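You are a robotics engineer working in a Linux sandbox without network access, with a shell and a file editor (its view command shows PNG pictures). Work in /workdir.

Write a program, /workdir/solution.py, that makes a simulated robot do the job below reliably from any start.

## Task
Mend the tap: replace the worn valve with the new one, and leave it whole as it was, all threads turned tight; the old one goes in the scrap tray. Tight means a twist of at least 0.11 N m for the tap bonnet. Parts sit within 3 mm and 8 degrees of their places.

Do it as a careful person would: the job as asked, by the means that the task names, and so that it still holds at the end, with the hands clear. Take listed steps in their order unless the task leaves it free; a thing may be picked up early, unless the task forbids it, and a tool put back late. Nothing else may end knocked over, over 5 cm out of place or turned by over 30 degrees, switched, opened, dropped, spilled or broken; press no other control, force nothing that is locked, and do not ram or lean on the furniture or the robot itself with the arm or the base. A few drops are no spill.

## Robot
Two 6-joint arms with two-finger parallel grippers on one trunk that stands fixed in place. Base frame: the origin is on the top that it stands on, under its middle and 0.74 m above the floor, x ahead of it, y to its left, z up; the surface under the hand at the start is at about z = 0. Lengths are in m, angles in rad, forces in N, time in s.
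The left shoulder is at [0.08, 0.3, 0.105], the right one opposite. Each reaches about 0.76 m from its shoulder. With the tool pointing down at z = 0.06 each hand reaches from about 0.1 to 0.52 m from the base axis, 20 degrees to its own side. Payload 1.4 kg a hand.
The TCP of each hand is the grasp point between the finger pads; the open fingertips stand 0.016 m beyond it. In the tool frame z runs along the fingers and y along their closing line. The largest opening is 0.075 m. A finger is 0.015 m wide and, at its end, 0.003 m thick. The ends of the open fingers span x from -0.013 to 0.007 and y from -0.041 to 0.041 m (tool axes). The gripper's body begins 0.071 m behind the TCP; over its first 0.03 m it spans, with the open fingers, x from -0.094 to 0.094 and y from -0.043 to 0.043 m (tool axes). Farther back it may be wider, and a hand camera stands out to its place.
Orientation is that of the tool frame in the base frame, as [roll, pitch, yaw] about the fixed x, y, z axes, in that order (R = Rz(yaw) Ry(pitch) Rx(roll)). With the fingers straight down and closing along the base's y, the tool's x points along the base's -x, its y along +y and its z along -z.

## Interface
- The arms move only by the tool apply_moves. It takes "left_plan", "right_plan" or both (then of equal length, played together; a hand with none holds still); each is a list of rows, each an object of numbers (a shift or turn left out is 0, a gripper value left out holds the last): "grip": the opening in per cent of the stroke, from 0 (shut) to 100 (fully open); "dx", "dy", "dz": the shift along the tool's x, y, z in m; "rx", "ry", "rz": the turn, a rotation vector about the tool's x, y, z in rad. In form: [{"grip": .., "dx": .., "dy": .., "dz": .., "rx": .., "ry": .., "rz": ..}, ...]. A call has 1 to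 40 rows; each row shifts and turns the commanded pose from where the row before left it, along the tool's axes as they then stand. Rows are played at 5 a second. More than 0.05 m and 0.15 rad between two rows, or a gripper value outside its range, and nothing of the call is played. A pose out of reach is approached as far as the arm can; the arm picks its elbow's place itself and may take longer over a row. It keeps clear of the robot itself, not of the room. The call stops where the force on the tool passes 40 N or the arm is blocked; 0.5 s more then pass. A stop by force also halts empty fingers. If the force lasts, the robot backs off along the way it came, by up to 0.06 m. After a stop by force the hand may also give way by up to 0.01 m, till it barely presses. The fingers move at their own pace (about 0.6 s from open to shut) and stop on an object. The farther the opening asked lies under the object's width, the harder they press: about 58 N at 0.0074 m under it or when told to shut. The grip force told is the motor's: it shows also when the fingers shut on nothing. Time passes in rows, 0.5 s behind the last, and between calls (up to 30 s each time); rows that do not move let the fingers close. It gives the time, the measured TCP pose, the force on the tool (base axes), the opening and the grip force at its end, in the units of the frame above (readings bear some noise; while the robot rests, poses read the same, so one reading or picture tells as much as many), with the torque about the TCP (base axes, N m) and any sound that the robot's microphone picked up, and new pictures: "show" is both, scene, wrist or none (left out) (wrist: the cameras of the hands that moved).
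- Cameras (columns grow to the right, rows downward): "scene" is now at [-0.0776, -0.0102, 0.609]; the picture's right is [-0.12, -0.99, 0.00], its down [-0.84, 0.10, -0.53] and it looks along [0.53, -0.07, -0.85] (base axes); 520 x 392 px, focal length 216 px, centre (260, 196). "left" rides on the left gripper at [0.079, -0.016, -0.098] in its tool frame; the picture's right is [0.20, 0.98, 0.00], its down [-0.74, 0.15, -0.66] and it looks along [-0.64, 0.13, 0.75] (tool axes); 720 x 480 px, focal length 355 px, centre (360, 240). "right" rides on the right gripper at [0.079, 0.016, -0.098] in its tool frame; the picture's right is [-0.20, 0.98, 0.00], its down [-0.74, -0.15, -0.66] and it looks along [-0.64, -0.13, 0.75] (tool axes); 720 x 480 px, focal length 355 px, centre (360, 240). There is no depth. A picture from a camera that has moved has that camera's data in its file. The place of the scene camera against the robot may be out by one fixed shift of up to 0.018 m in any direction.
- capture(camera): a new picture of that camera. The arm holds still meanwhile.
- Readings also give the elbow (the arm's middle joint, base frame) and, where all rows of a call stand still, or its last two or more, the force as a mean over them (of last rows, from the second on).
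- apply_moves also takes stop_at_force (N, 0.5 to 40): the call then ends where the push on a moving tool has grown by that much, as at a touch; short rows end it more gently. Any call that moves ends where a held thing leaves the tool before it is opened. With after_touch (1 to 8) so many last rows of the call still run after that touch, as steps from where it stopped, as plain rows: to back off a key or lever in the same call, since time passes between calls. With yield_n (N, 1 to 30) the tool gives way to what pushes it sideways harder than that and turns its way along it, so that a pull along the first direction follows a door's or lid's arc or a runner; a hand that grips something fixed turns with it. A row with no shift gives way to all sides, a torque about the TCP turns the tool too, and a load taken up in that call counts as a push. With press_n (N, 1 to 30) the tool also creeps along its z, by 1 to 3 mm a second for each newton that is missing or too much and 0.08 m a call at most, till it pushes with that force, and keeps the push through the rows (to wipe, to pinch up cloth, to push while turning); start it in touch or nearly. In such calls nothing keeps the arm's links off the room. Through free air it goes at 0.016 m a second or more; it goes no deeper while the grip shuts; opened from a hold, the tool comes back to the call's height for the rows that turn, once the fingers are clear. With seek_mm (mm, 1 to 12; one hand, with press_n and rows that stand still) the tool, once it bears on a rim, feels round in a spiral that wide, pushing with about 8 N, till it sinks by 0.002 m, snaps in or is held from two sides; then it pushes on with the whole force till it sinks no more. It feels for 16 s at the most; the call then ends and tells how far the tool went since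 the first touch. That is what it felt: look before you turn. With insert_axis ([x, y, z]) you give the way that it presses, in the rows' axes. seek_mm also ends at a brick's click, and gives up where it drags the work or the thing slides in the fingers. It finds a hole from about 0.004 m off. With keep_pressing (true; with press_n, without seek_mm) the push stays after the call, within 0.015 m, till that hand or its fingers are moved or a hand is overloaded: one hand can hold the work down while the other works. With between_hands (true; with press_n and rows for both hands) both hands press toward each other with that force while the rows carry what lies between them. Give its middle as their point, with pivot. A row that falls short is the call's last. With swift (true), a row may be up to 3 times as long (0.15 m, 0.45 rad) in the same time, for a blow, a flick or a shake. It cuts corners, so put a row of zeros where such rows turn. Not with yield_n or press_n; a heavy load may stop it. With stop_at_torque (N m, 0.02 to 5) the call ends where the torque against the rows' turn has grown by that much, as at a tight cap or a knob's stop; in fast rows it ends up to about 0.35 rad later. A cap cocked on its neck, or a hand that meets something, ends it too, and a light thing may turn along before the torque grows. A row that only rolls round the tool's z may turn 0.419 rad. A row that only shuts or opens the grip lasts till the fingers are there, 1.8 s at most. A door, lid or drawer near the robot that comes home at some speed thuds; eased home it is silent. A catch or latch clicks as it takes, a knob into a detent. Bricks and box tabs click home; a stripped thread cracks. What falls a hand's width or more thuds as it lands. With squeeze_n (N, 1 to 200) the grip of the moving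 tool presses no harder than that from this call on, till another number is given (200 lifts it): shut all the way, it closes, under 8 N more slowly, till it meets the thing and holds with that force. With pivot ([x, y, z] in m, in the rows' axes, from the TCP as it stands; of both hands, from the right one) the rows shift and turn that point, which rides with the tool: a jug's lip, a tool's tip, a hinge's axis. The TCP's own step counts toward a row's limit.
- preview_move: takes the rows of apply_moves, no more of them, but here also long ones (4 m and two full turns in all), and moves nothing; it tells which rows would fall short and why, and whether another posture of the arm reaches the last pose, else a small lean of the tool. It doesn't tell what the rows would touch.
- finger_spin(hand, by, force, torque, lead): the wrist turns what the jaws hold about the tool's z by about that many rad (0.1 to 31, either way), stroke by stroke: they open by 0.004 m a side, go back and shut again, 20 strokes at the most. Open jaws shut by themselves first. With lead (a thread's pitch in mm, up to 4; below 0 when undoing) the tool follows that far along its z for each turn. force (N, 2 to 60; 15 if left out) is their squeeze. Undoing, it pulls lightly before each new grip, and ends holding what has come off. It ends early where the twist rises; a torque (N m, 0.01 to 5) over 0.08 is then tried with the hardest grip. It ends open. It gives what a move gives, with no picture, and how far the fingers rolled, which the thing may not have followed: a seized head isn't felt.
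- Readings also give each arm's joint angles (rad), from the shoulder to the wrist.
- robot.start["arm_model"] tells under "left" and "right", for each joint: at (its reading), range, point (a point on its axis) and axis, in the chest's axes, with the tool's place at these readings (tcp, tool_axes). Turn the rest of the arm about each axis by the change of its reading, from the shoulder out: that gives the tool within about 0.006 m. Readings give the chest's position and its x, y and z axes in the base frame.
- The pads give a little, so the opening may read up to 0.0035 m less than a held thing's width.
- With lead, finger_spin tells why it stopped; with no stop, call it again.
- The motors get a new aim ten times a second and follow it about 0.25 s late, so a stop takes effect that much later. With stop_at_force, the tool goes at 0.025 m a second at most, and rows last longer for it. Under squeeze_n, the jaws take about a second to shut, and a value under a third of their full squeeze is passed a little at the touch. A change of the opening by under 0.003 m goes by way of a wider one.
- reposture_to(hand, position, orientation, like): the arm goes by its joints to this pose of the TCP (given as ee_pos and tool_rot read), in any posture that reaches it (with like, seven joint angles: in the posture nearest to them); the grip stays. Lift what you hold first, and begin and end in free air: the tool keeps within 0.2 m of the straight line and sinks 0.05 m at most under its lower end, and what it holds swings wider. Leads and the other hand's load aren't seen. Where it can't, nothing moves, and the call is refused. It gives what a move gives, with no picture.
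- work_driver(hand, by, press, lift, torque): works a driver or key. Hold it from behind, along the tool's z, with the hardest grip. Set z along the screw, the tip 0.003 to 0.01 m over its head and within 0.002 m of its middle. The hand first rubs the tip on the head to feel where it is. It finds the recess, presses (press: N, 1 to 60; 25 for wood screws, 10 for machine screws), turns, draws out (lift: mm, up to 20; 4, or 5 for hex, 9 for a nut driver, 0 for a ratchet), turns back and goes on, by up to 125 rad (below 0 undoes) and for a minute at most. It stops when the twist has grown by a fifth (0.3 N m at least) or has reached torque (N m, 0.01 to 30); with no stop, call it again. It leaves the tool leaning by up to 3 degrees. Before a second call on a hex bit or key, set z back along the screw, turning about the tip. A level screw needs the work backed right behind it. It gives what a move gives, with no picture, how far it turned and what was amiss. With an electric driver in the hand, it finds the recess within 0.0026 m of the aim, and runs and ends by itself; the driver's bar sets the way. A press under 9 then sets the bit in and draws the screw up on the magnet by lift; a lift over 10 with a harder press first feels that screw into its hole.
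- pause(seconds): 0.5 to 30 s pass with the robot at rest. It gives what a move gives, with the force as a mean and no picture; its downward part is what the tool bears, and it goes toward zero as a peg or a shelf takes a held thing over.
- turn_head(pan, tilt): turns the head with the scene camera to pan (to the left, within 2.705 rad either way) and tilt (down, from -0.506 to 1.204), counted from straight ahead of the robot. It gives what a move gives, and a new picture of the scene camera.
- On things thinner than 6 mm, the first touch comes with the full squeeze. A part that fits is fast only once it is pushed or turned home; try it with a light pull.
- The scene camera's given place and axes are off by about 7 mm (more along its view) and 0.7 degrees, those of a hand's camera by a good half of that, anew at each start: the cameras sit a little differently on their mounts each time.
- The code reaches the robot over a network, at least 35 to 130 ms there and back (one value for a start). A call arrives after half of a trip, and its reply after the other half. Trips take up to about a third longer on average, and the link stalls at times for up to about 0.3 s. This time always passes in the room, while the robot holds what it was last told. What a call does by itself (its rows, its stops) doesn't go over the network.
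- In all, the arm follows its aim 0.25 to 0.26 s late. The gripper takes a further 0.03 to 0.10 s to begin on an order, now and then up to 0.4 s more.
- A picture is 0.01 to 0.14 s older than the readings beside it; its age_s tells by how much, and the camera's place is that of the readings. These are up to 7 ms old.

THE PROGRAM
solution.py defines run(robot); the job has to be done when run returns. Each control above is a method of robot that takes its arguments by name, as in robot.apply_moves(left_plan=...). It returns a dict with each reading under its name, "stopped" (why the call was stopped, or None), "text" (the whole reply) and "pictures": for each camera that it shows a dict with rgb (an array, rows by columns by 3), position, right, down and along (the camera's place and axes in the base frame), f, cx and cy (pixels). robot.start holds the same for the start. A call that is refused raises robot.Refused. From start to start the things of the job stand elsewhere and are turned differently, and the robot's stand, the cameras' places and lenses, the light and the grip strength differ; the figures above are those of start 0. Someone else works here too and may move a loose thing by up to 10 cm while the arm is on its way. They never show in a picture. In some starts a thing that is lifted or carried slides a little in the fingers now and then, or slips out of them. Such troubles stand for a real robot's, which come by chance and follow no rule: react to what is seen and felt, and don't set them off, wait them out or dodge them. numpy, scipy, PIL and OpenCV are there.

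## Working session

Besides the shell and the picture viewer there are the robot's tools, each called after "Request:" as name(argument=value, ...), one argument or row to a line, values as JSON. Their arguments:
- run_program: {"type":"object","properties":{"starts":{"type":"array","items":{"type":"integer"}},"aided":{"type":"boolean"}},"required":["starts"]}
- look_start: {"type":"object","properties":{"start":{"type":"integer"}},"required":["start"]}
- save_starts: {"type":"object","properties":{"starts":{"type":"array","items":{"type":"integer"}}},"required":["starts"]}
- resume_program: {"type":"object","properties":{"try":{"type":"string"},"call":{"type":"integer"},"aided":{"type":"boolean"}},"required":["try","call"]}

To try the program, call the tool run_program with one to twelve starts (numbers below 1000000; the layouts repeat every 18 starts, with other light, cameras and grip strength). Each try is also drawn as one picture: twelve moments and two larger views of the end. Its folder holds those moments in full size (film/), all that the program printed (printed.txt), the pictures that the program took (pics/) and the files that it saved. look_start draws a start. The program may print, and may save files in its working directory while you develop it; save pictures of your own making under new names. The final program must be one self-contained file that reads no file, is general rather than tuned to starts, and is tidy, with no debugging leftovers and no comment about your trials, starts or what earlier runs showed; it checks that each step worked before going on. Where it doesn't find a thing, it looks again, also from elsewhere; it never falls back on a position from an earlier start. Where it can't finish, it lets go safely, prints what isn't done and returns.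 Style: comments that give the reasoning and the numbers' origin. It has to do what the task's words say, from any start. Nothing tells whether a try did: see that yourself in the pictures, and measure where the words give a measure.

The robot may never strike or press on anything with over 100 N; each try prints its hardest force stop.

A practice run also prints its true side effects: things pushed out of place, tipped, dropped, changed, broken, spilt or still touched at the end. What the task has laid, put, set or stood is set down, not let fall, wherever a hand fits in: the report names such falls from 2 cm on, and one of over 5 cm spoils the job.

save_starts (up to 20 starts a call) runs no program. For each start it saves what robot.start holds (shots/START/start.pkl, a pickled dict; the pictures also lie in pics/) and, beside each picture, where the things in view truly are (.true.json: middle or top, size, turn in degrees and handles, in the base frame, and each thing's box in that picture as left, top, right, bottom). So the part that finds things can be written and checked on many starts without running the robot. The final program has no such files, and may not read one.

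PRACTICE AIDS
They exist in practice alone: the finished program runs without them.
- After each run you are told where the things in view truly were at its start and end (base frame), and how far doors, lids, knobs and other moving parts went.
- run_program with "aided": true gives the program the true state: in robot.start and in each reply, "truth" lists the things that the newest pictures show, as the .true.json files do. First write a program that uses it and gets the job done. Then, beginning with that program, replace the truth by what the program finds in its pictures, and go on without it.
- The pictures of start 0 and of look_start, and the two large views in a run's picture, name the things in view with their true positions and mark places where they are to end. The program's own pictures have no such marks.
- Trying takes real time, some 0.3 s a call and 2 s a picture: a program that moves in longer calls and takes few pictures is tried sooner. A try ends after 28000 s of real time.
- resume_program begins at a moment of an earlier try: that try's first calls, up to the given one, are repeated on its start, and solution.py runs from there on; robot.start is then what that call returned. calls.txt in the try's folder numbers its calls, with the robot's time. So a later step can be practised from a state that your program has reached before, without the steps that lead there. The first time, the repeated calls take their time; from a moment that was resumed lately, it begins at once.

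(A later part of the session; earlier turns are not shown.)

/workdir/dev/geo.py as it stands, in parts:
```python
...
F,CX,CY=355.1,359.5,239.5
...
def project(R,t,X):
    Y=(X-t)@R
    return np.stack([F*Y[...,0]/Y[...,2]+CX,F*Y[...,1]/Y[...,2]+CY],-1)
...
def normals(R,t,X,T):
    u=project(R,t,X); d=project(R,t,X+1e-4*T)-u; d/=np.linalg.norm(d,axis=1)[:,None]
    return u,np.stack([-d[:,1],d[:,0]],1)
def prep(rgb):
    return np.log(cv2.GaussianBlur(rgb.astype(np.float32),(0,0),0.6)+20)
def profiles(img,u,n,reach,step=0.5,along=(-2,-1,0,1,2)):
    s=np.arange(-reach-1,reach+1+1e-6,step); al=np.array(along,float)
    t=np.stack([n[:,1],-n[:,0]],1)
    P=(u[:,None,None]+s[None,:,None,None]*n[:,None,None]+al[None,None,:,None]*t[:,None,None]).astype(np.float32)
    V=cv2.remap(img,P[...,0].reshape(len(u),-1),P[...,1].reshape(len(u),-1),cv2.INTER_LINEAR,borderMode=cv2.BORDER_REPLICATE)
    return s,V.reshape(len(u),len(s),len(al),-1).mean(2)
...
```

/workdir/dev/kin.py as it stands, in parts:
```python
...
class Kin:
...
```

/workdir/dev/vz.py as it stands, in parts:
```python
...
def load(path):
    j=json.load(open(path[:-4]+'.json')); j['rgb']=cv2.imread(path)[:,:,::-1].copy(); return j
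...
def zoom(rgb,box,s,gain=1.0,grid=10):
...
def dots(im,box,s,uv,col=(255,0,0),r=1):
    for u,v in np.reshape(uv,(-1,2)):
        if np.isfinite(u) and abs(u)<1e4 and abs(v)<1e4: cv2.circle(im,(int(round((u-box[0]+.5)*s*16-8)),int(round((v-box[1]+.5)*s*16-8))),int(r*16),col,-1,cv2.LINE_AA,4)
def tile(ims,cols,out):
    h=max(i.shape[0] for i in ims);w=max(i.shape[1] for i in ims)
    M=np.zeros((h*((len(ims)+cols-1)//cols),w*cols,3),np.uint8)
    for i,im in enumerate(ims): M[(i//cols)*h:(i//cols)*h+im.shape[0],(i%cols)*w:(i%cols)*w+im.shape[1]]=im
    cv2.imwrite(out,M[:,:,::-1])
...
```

View /tmp/a.png

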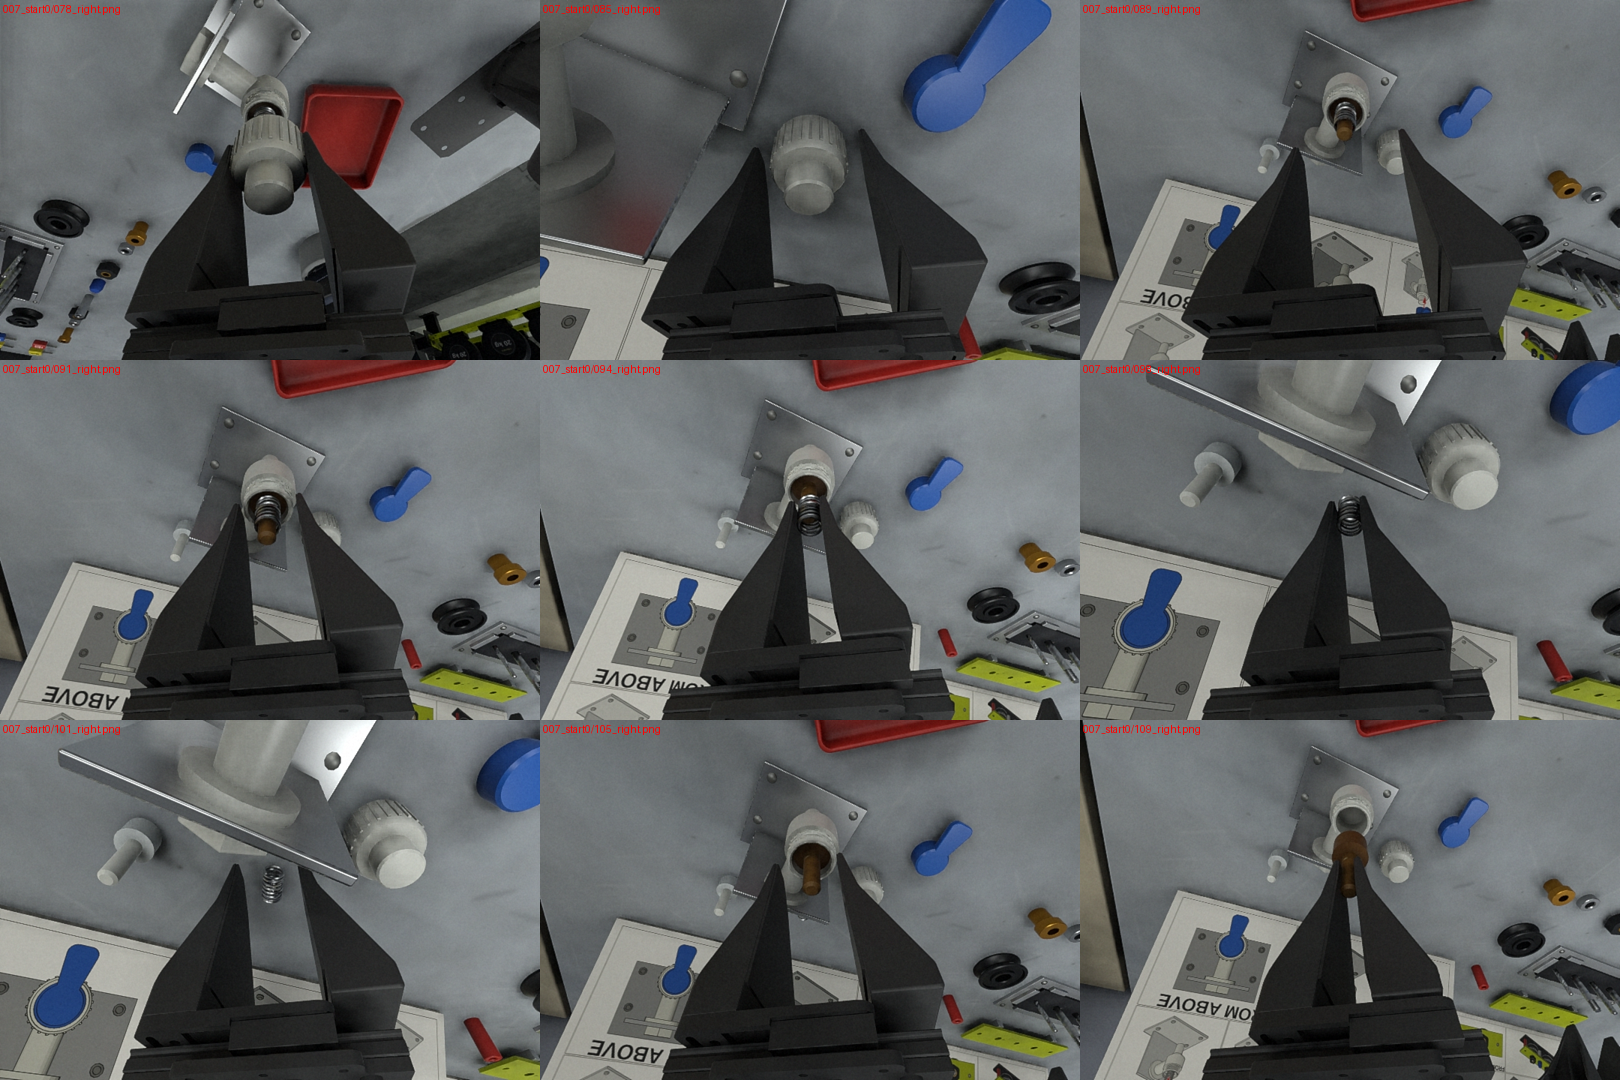

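```bash
cd /workdir; cat > /tmp/f1.py <<'E'
import sys; sys.path.insert(0,'/workdir/dev')
from kin import *
from vz import *
st=pickle.load(open('shots/0/start.pkl','rb'))
k=Kin(st)
print(k.pt,k.ax,k.tcp,k.R,k.rng,k.at,sep='\n')
print((k.tcp-k.pt[5])@k.R, k.ax[5]@k.R,(k.tcp-k.pt[4])@k.R,(k.tcp-k.pt[3])@k.R)
log=pickle.load(open('runs/008_start4/log.pkl','rb'))
ims=[o['pictures']['right']['rgb'] for t,_,_,o in log[:-1] if 'right' in o['pictures'] and o['right_width']>0.074]
print(len(ims),[ (t,o['right_width']) for t,_,_,o in log[:-1]])
m=np.mean(ims,0)
m=255*(m/255)**0.55
tile([zoom(m,(120,150,680,480),3,1.2,20)],1,'/tmp/a.png')
o=log[3][3]; pic=o['pictures']['right']; print(pic.keys())
Re=Rot.from_euler('xyz',o['right_tool_rot']).as_matrix()
print(Re.T@(np.array(pic['position'])-o['right_ee_pos']),Re.T@np.array([pic['right'],pic['down'],pic['along']]).T)
print(o['text'])
E
python3 /tmp/f1.py
```

```text
[[ 0.0599 -0.3002  0.0642]
 [ 0.0799 -0.3     0.1051]
 [ 0.1935 -0.299   0.3435]
 [ 0.4449 -0.2968  0.3637]
 [ 0.4832 -0.2965  0.2891]
 [ 0.4431 -0.2967  0.2544]]
[[ 0.      0.      1.    ]
 [-0.0086  1.      0.    ]
 [-0.0086  1.      0.    ]
 [-0.0086  1.      0.    ]
 [-0.9998 -0.0086  0.0163]
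 [-0.0164  0.0054 -0.9999]]
[ 0.397  -0.296   0.1242]
[[-0.9999 -0.0005 -0.0164]
 [-0.0006  1.      0.0054]
 [ 0.0164  0.0054 -0.9999]]
[[-2.5831  3.0194]
 [-1.5359  2.0595]
 [ 0.0349  3.0543]
 [-1.5359  1.5359]
 [ 0.0349  3.1067]
 [-2.0595  2.0595]]
[0.0087 0.4447 1.2858 1.4275 1.5652 0.008 ]
[0.044  0.     0.1309] [-0.  0.  1.] [ 0.0835 -0.0003  0.1663] [ 0.044  -0.0005  0.2403]
14 [('up', 0.075), ('high', 0.075), ('tap', 0.075), ('roll', 0.06), ('roll', 0.045), ('roll', 0.03), ('roll', 0.015), ('roll', 0.0), ('roll', 0.022), ('roll', 0.037), ('roll', 0.075), ('shift', 0.075), ('shift', 0.075), ('shift', 0.075), ('shift', 0.075), ('shift', 0.075), ('shift', 0.075), ('shift', 0.075), ('tilt', 0.075), ('tilt', 0.075), ('far', 0.075), ('far', 0.075)]
dict_keys(['position', 'right', 'down', 'along', 'f', 'cx', 'cy', 'age_s', 'rgb'])
[ 0.0793  0.0165 -0.0981] [[-0.2029 -0.7391 -0.6423]
 [ 0.9792 -0.1526 -0.1336]
 [ 0.0007 -0.6562  0.7546]]
time_s: 7.1
left_ee_pos: [0.3959, 0.2953, 0.1214]
left_tool_rot: [-3.136, -0.01, 3.141]
left_ft_force: [-0.4, -0.1, 0.0]
left_mean force: [0.17, -0.42, 0.23]
left_ft_torque: [0.0, 0.02, -0.04]
left_width: 0.075
left_grasp_force: 0.3
left_joint angles: [0.01, 0.431, 0.0, 1.314, 1.405, 1.566, 0.01]
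left_elbow: [0.1902, 0.299, 0.345]
right_ee_pos: [0.1987, -0.1567, 0.1653]
right_tool_rot: [-3.137, 0.004, -1.543]
right_ft_force: [0.6, 0.1, 1.6]
right_mean force: [0.85, 1.18, 1.28]
right_ft_torque: [0.01, 0.06, 0.0]
right_width: 0.06
right_grasp_force: 0.1
right_joint angles: [0.939, -0.147, 0.0, 1.799, 1.482, 1.573, -0.658]
right_elbow: [0.0491, -0.3149, 0.3659]
right joints allow a turn about the tool's z of: [2.793, -1.222]
chest position: [-0.0002, 0.0001, 0.1051]
chest axes: [[1.0, 0.0, 0.0], [0.0, 1.0, 0.0], [0.0, 0.0, 1.0]]
head pan, tilt: [-0.049, 1.084]
```

View /tmp/a.png

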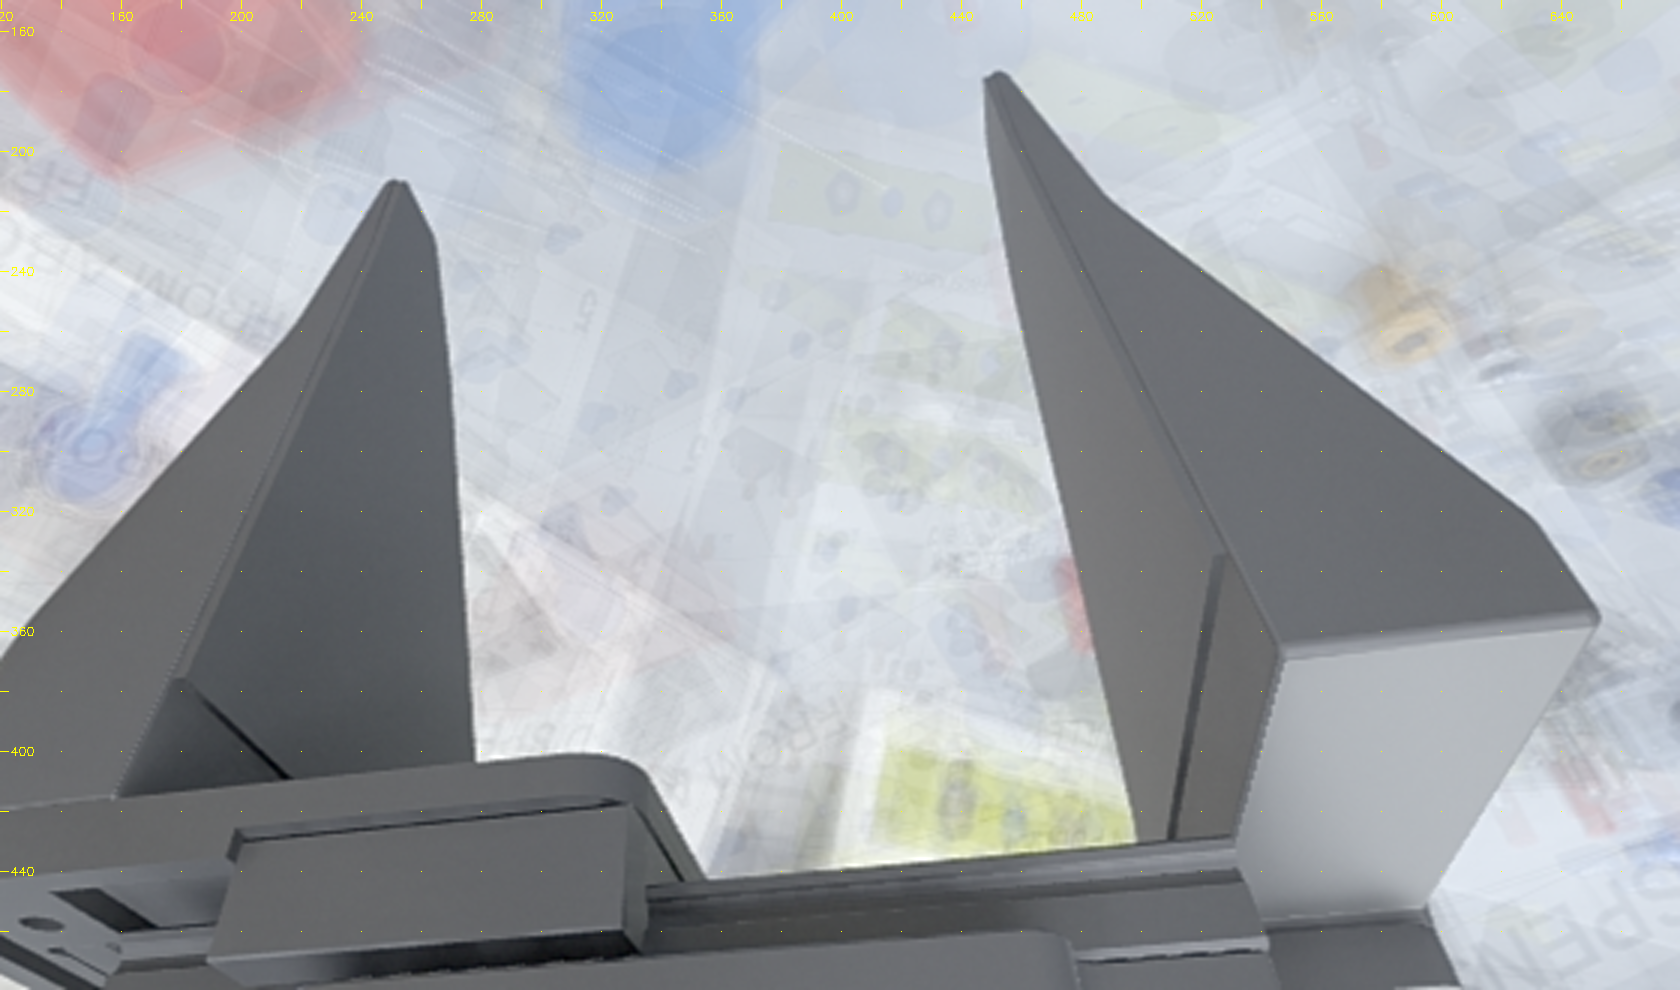

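```bash
cd /workdir; cat > dev/fing.py <<'E'
import sys; sys.path.insert(0,'/workdir/dev')
import pickle
from geo import *
from vz import zoom,dots,tile
from scipy.optimize import least_squares
np.set_printoptions(precision=2, suppress=True, linewidth=200)
TC=np.array([0.0793,0.0165,-0.0981]); RC=Rot.from_matrix([[-0.2029,-0.7391,-0.6423],[0.9792,-0.1526,-0.1336],[0.0007,-0.6562,0.7546]]).as_matrix()
def ray(u): return RC@np.array([(u[0]-CX)/F,(u[1]-CY)/F,1])
def ony(u,y):
    d=ray(u); return TC+d*(y-TC[1])/d[1]
if __name__=='__main__':
    for n,u in dict(tip=(256,211),k=(265,231),b=(278,404),f=(160,415),f2=(180,375)).items(): print(n,ony(u,-.0375)*1000)
    for n,u in dict(tip=(448,176),k=(449,195),b=(499,430),f=(547,368),f2=(527,334)).items(): print(n,ony(u,.0375)*1000)
    for s in [0,1,2,3,4,11]:
        log=pickle.load(open(f'runs/008_start{s}/log.pkl','rb')); o=log[3][3]; pic=o['pictures']['right']
        Re=Rot.from_euler('xyz',o['right_tool_rot']).as_matrix()
        print(1000*Re.T@(np.array(pic['position'])-o['right_ee_pos']),np.degrees(Rot.from_matrix(RC.T@Re.T@np.array([pic['right'],pic['down'],pic['along']]).T).as_rotvec()),pic['f'],pic['cx'],[o['right_width'] for t,_,_,o in log[2:11]])
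    log=pickle.load(open('runs/008_start4/log.pkl','rb'))
    ims=[255*(log[i][3]['pictures']['right']['rgb']/255)**0.55 for i in (2,4,6,7)]
    tile([zoom(m,(220,150,500,300),3,1.2,20) for m in ims],2,'/tmp/a.png')
E
python3 dev/fing.py
```

```text
tip [  9.75 -37.5    9.04]
k [  0.39 -37.5    8.38]
b [-38.77 -37.5  -41.4 ]
f [ 15.74 -37.5  -67.52]
f2 [ 14.69 -37.5  -58.48]
tip [-6.22 37.5  34.9 ]
k [-16.08  37.5   34.77]
b [-59.55  37.5  -48.08]
f [ 14.23  37.5  -64.98]
f2 [ 11.06  37.5  -55.73]
[ 78.81  15.75 -97.89] [-0.11  0.04 -0.08] 355.1 360.0 [0.075, 0.0601, 0.0449, 0.03, 0.015, 0.0, 0.022, 0.037, 0.075]
[ 78.77  17.08 -97.9 ] [-0.14 -0.1   0.06] 355.1 360.0 [0.0749, 0.0601, 0.045, 0.0299, 0.0151, 0.0, 0.022, 0.0371, 0.0749]
[ 78.56  15.58 -98.16] [-0.04  0.03 -0.05] 355.1 360.0 [0.075, 0.0601, 0.0299, 0.015, 0.0, 0.0381, 0.075, 0.075, 0.075]
[ 77.63  16.62 -98.09] [0.07 0.16 0.11] 355.1 360.0 [0.0749, 0.0601, 0.045, 0.0299, 0.0151, 0.0, 0.022, 0.0371, 0.0749]
[ 79.27  16.47 -98.09] [-0. -0.  0.] 355.1 360.0 [0.075, 0.06, 0.045, 0.03, 0.015, 0.0, 0.022, 0.037, 0.075]
[ 79.1   16.76 -98.06] [-0.15  0.07  0.04] 355.1 360.0 [0.075, 0.06, 0.03, 0.015, 0.0, 0.0379, 0.075, 0.075, 0.075]
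```

View /tmp/a.png

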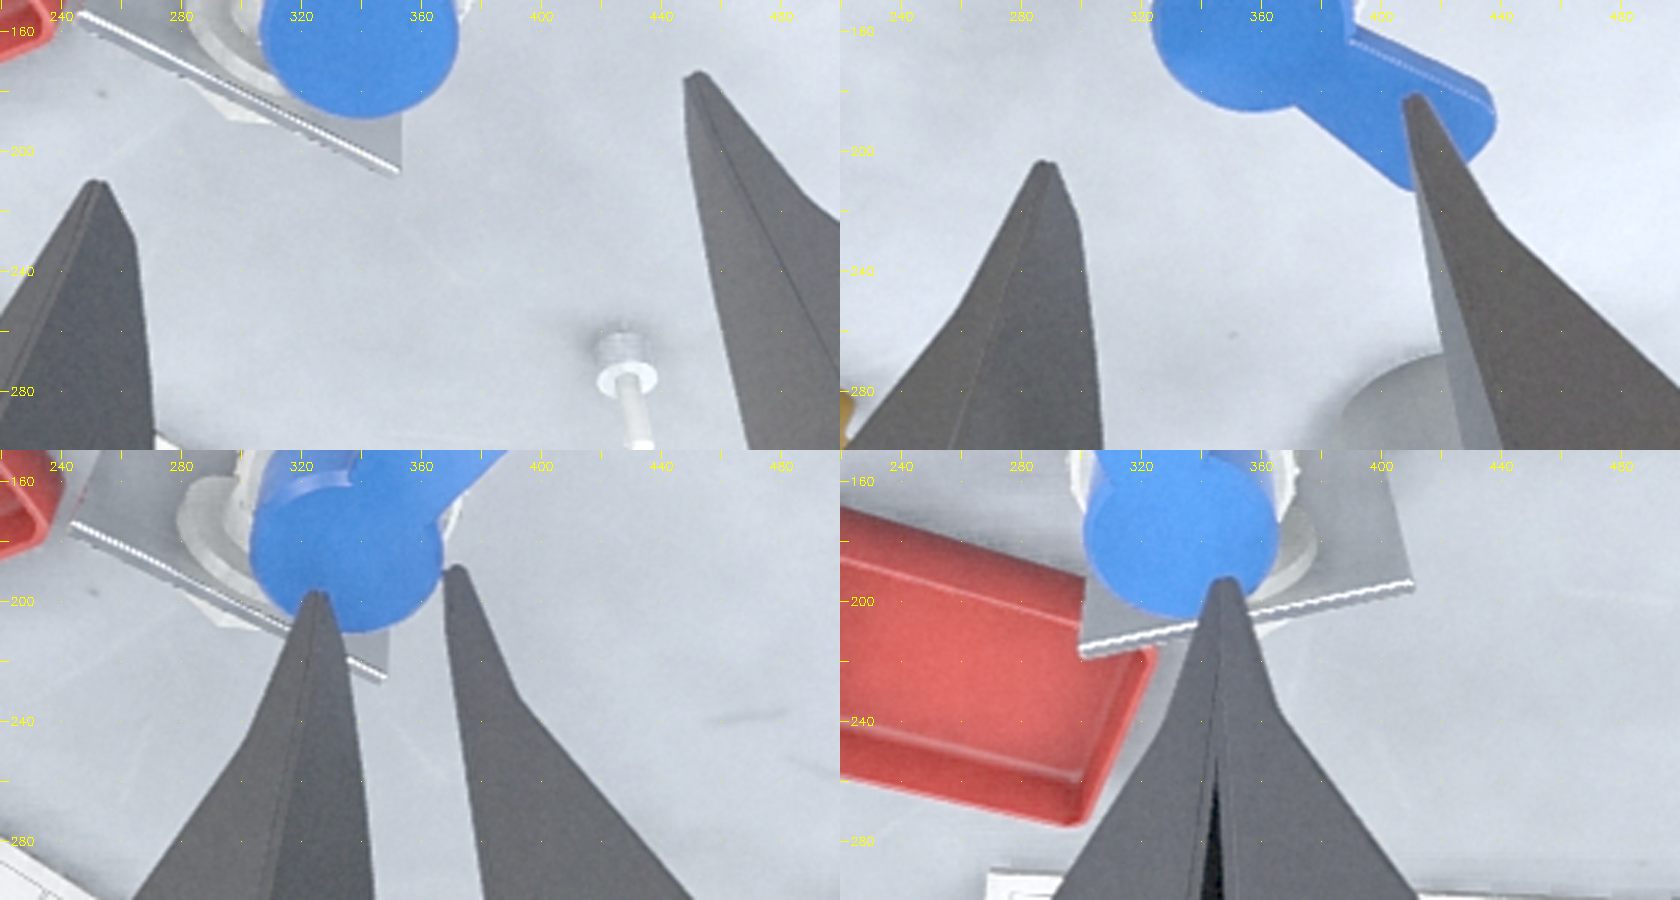

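```bash
cd /workdir; cat > dev/fing2.py <<'E'
import sys; sys.path.insert(0,'/workdir/dev')
from fing import *
# vertices (x,h,z) mm: 0 tip inner front,1 tip outer front,2 outer kink,3 outer kink2,4 corner,5 back kink,6 back far, 7 inner front base
def pts(V,i,s,w): return np.array([V[i,0],s*(w*500+V[i,1]),V[i,2]])*1e-3
obs=[(0,-1,.075,255,210),(1,-1,.075,249,210),(5,-1,.075,265,231),(2,-1,.075,220,256),(0,1,.075,449,175),(1,1,.075,455,174),(5,1,.075,449,196),(2,1,.075,488,215),(3,1,.075,630,322),(4,1,.075,653,355),
(0,1,0,349,192),(2,-1,0,328,243),(2,1,0,366,236),(2,-1,.045,261,250),(2,1,.045,440,224),(5,-1,.045,299,223),(0,-1,.045,291,203),(0,1,.045,408,182),(6,-1,.075,278,404),(7,1,.075,547,368)]
V0=np.array([[7,0,16],[7,3,16],[8,7,-10],[14,22,-55],[14,22,-65],[-3,0,16],[-45,1,-42],[14,1,-65.]])
def f(x):
    V=x[:24].reshape(8,3); t=TC+x[24:27]*1e-3
    return np.r_[np.concatenate([project(RC,t,pts(V,i,s,w))-(u,v) for i,s,w,u,v in obs]),(V-V0).ravel()/10,x[24:27]/2,V[0,1]*10]
r=least_squares(f,np.r_[V0.ravel(),0,0,0]); V=r.x[:24].reshape(8,3); print(V,r.x[24:],r.fun[:40].std())
SEG=[(0,1,2),(1,2,10),(2,3,16),(3,4,6),(0,5,4),(5,6,20)]
def samples(V,w):
    X=[];T=[];N=[]
    for s in (-1,1):
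        for a,b,n in SEG:
            A,B=pts(V,a,s,w),pts(V,b,s,w); m=0.3 if n==2 else 0.1
            x,t=seg(A+m*(B-A),B+m*(A-B),n); X.append(x);T.append(t);N+=[(s,a,b)]*n
    return np.vstack(X),np.vstack(T),np.array(N)
S={}
for s in [0,1,2,3,4,11]:
    log=pickle.load(open(f'runs/008_start{s}/log.pkl','rb'))
    S[s]=[(o['right_width'],prep(o['pictures']['right']['rgb']),o['pictures']['right']['rgb']) for t,_,_,o in log[:11] if 'right' in o['pictures'] and o['right_width']>0.02]
for s in range(5,18):
    if s in S: continue
    st=pickle.load(open(f'shots/{s}/start.pkl','rb')); S[s]=[(st['right_width'],prep(st['pictures']['right']['rgb']),st['pictures']['right']['rgb'])]
def measure(V,c,w,img,reach):
    X,T,N=samples(V,w); R,t=rv(c[3:]*1e-2)@RC,TC+c[:3]*1e-3
    u,n=normals(R,t,X,T)
    # normal points out of the finger
    mid=np.array([project(R,t,(pts(V,5,s,w)+pts(V,2,s,w)+pts(V,0,s,w)+pts(V,7,s,w)*2+pts(V,6,s,w))/6) for s in N[:,0]])
    n*=np.sign(((u-mid)*n).sum(1))[:,None]
    s,P=profiles(img,u,n,reach,along=(-1,0,1)); P=np.exp(P).mean(2); G=P[:,2:]-P[:,:-2]; s=s[1:-1]
    G=G/(P[:,2:]+P[:,:-2]).mean(1)[:,None]
    k=G[:,1:-1].argmax(1)+1; i=np.arange(len(k)); a,b,cc=G[i,k-1],G[i,k],G[i,k+1]
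    off=s[k]+0.5*np.clip(0.5*(a-cc)/np.minimum(a-2*b+cc,-1e-9),-.5,.5)
    return u+off[:,None]*n,n,(b>0.07)*1.0*((w>0.04)|(N[:,0]<0)|(N[:,1]==2)|(N[:,1]==3)),N
C={s:np.r_[r.x[24:27] if s==4 else np.zeros(3),0,0,0] for s in S}
def resid(V,c,w,M):
    X,T,N=samples(V,w); return ((project(rv(c[3:]*1e-2)@RC,TC+c[:3]*1e-3,X)-M[0])*M[1]).sum(1)*M[2]
for it,reach in enumerate([25,12,6,4,3,2,2,2]):
    M={s:[measure(V,C[s],w,img,reach) for w,img,_ in S[s]] for s in S}; sc=reach/6
    if it<3:
        for s in S:
            C[s]=least_squares(lambda c:np.r_[np.concatenate([resid(V,c,w[0],m) for w,m in zip(S[s],M[s])])/sc,c[:3]/3,c[3:]/(0.1 if it<2 else .5)],C[s],loss='cauchy').x
        continue
    keys=list(S)
    def g(x):
        V=x[:24].reshape(8,3); c=x[24:].reshape(-1,6)
        return np.r_[np.concatenate([resid(V,c[j],w[0],m) for j,s in enumerate(keys) for w,m in zip(S[s],M[s])])/sc,c[:,:3].ravel()/2.5,c[:,3:].ravel()/.4,(V-V1).ravel()/3,V[0,1]*10]
    if it==3: V1=V.copy()
    r=least_squares(g,np.r_[V.ravel(),np.concatenate([C[s] for s in keys])],loss='soft_l1',max_nfev=8); V=r.x[:24].reshape(8,3); C=dict(zip(keys,r.x[24:].reshape(-1,6)))
print(V)
for s in S:
    rr=np.concatenate([resid(V,C[s],w[0],m) for w,m in zip(S[s],M[s])]); print(s,C[s][:3],C[s][3:]*.573,np.median(np.abs(rr[rr!=0]))*1.48,(np.abs(rr[rr!=0])<.5).mean())
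print(np.mean(list(C.values()),0),np.std(list(C.values()),0))
for key in sorted(set(map(tuple,M[4][0][3]))):
    rr=np.concatenate([resid(V,C[s],w[0],m)[(m[3]==key).all(1)] for s in S for w,m in zip(S[s],M[s])]); rr=rr[rr!=0]; print(key,len(rr),np.median(rr).round(2),rr.std().round(2))
pickle.dump((V,C),open('dev/finger.pkl','wb'))
ims=[]
for s,j in((4,0),(1,4)):
    w,_,rgb=S[s][j]; im=zoom(255*(rgb/255)**.6,(40,140,700,440),2,1,0); X,T,N=samples(V,w); dots(im,(40,140,700,440),2,project(rv(C[s][3:]*1e-2)@RC,TC+C[s][:3]*1e-3,X),r=2); ims.append(im)
tile(ims,1,'/tmp/a.png')
E
time python3 dev/fing2.py
```

```text
[[  7.34  -0.    14.37]
 [  8.37   1.59  12.84]
 [  7.19   6.56 -11.49]
 [ 12.67  21.25 -56.42]
 [ 13.7   20.67 -64.04]
 [ -1.45  -0.73  12.55]
 [-43.99  -0.28 -38.67]
 [ 14.53   2.49 -64.91]] [-0.09  2.62  0.27] 0.8739662153909534
[[  6.08   0.33  16.94]
 [  7.6    2.61  16.27]
 [  7.72   7.42 -11.43]
 [  7.5   25.71 -54.89]
 [  6.42  26.23 -64.23]
 [ -5.63  -0.48  13.79]
 [-47.07   2.01 -32.77]
 [ 14.53   2.49 -64.91]]
0 [ 0.25  1.07 -3.4 ] [ 0.46 -0.06 -0.03] 0.11983819734796154 0.9493670886075949
1 [ 2.16  6.1  -1.73] [-0.36 -0.04  0.  ] 0.16805154423961374 0.9511173184357542
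2 [ 1.86 -1.49  1.17] [-0.01  0.26 -0.31] 0.14293463817025157 0.9428969359331476
3 [-0.86 -1.03 -1.37] [-0.16 -0.08  0.09] 0.17260791644120504 0.93974175035868
4 [ 0.71  2.39 -0.4 ] [-0.45  0.1  -0.02] 0.1072315233060018 0.9472913616398243
11 [ 3.33  2.8  -1.8 ] [-0.03  0.24 -0.06] 0.14082019569126283 0.9460916442048517
5 [ 1.82 -0.35 -2.82] [-0.35  0.05  0.3 ] 0.11918888899739884 0.9238095238095239
6 [-5.3   2.51  3.28] [ 0.29 -0.14 -0.29] 0.11900732783383432 0.967741935483871
7 [-1.04 -0.41 -1.85] [-0.23  0.27  0.2 ] 0.0931964841564316 0.9583333333333334
8 [-3.88 -2.87 -0.99] [-0.16  0.14 -0.4 ] 0.1149257342379119 0.9607843137254902
9 [ 7.24 -1.18 -6.3 ] [-0.09 -0.14 -0.07] 0.12262795926479847 0.9690721649484536
10 [ 5.11  0.32 -8.93] [ 0.09 -0.4  -1.1 ] 0.1435293555864154 0.8910891089108911
12 [ 1.46 -2.49  5.48] [-0.04  0.07  0.19] 0.07851249639477367 0.97
13 [ 3.74 -3.31 -4.91] [-0.33 -0.27 -0.27] 0.11488036470607722 0.9591836734693877
14 [ 1.55  3.74 -1.26] [ 0.42 -0.33 -0.51] 0.15946651510996682 0.8613861386138614
15 [-0.28  0.92  8.04] [0.05 0.1  0.06] 0.08985146607668208 0.9230769230769231
16 [-1.42  0.19  8.08] [ 0.06 -0.01 -0.08] 0.10172202722124629 0.9292929292929293
17 [-1.42  5.2   3.43] [-0.05  0.05  0.46] 0.1374815809377852 0.8712871287128713
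[ 0.83  0.67 -0.35 -0.09 -0.02 -0.18] [2.95 2.61 4.47 0.43 0.33 0.6 ]
(np.int64(-1), np.int64(0), np.int64(1)) 115 0.08 0.5
(np.int64(-1), np.int64(0), np.int64(5)) 235 -0.02 0.42
(np.int64(-1), np.int64(1), np.int64(2)) 583 0.02 0.15
(np.int64(-1), np.int64(2), np.int64(3)) 938 -0.02 0.41
(np.int64(-1), np.int64(3), np.int64(4)) 16 0.09 1.47
(np.int64(-1), np.int64(5), np.int64(6)) 1151 0.01 0.35
(np.int64(1), np.int64(0), np.int64(1)) 88 -0.08 0.16
(np.int64(1), np.int64(0), np.int64(5)) 167 0.03 0.42
(np.int64(1), np.int64(1), np.int64(2)) 430 -0.05 0.24
(np.int64(1), np.int64(2), np.int64(3)) 910 0.01 0.21
(np.int64(1), np.int64(3), np.int64(4)) 10 -0.09 1.18
(np.int64(1), np.int64(5), np.int64(6)) 808 -0.02 0.35
real	1m28.503s
user	1m33.493s
sys	0m0.552s
```

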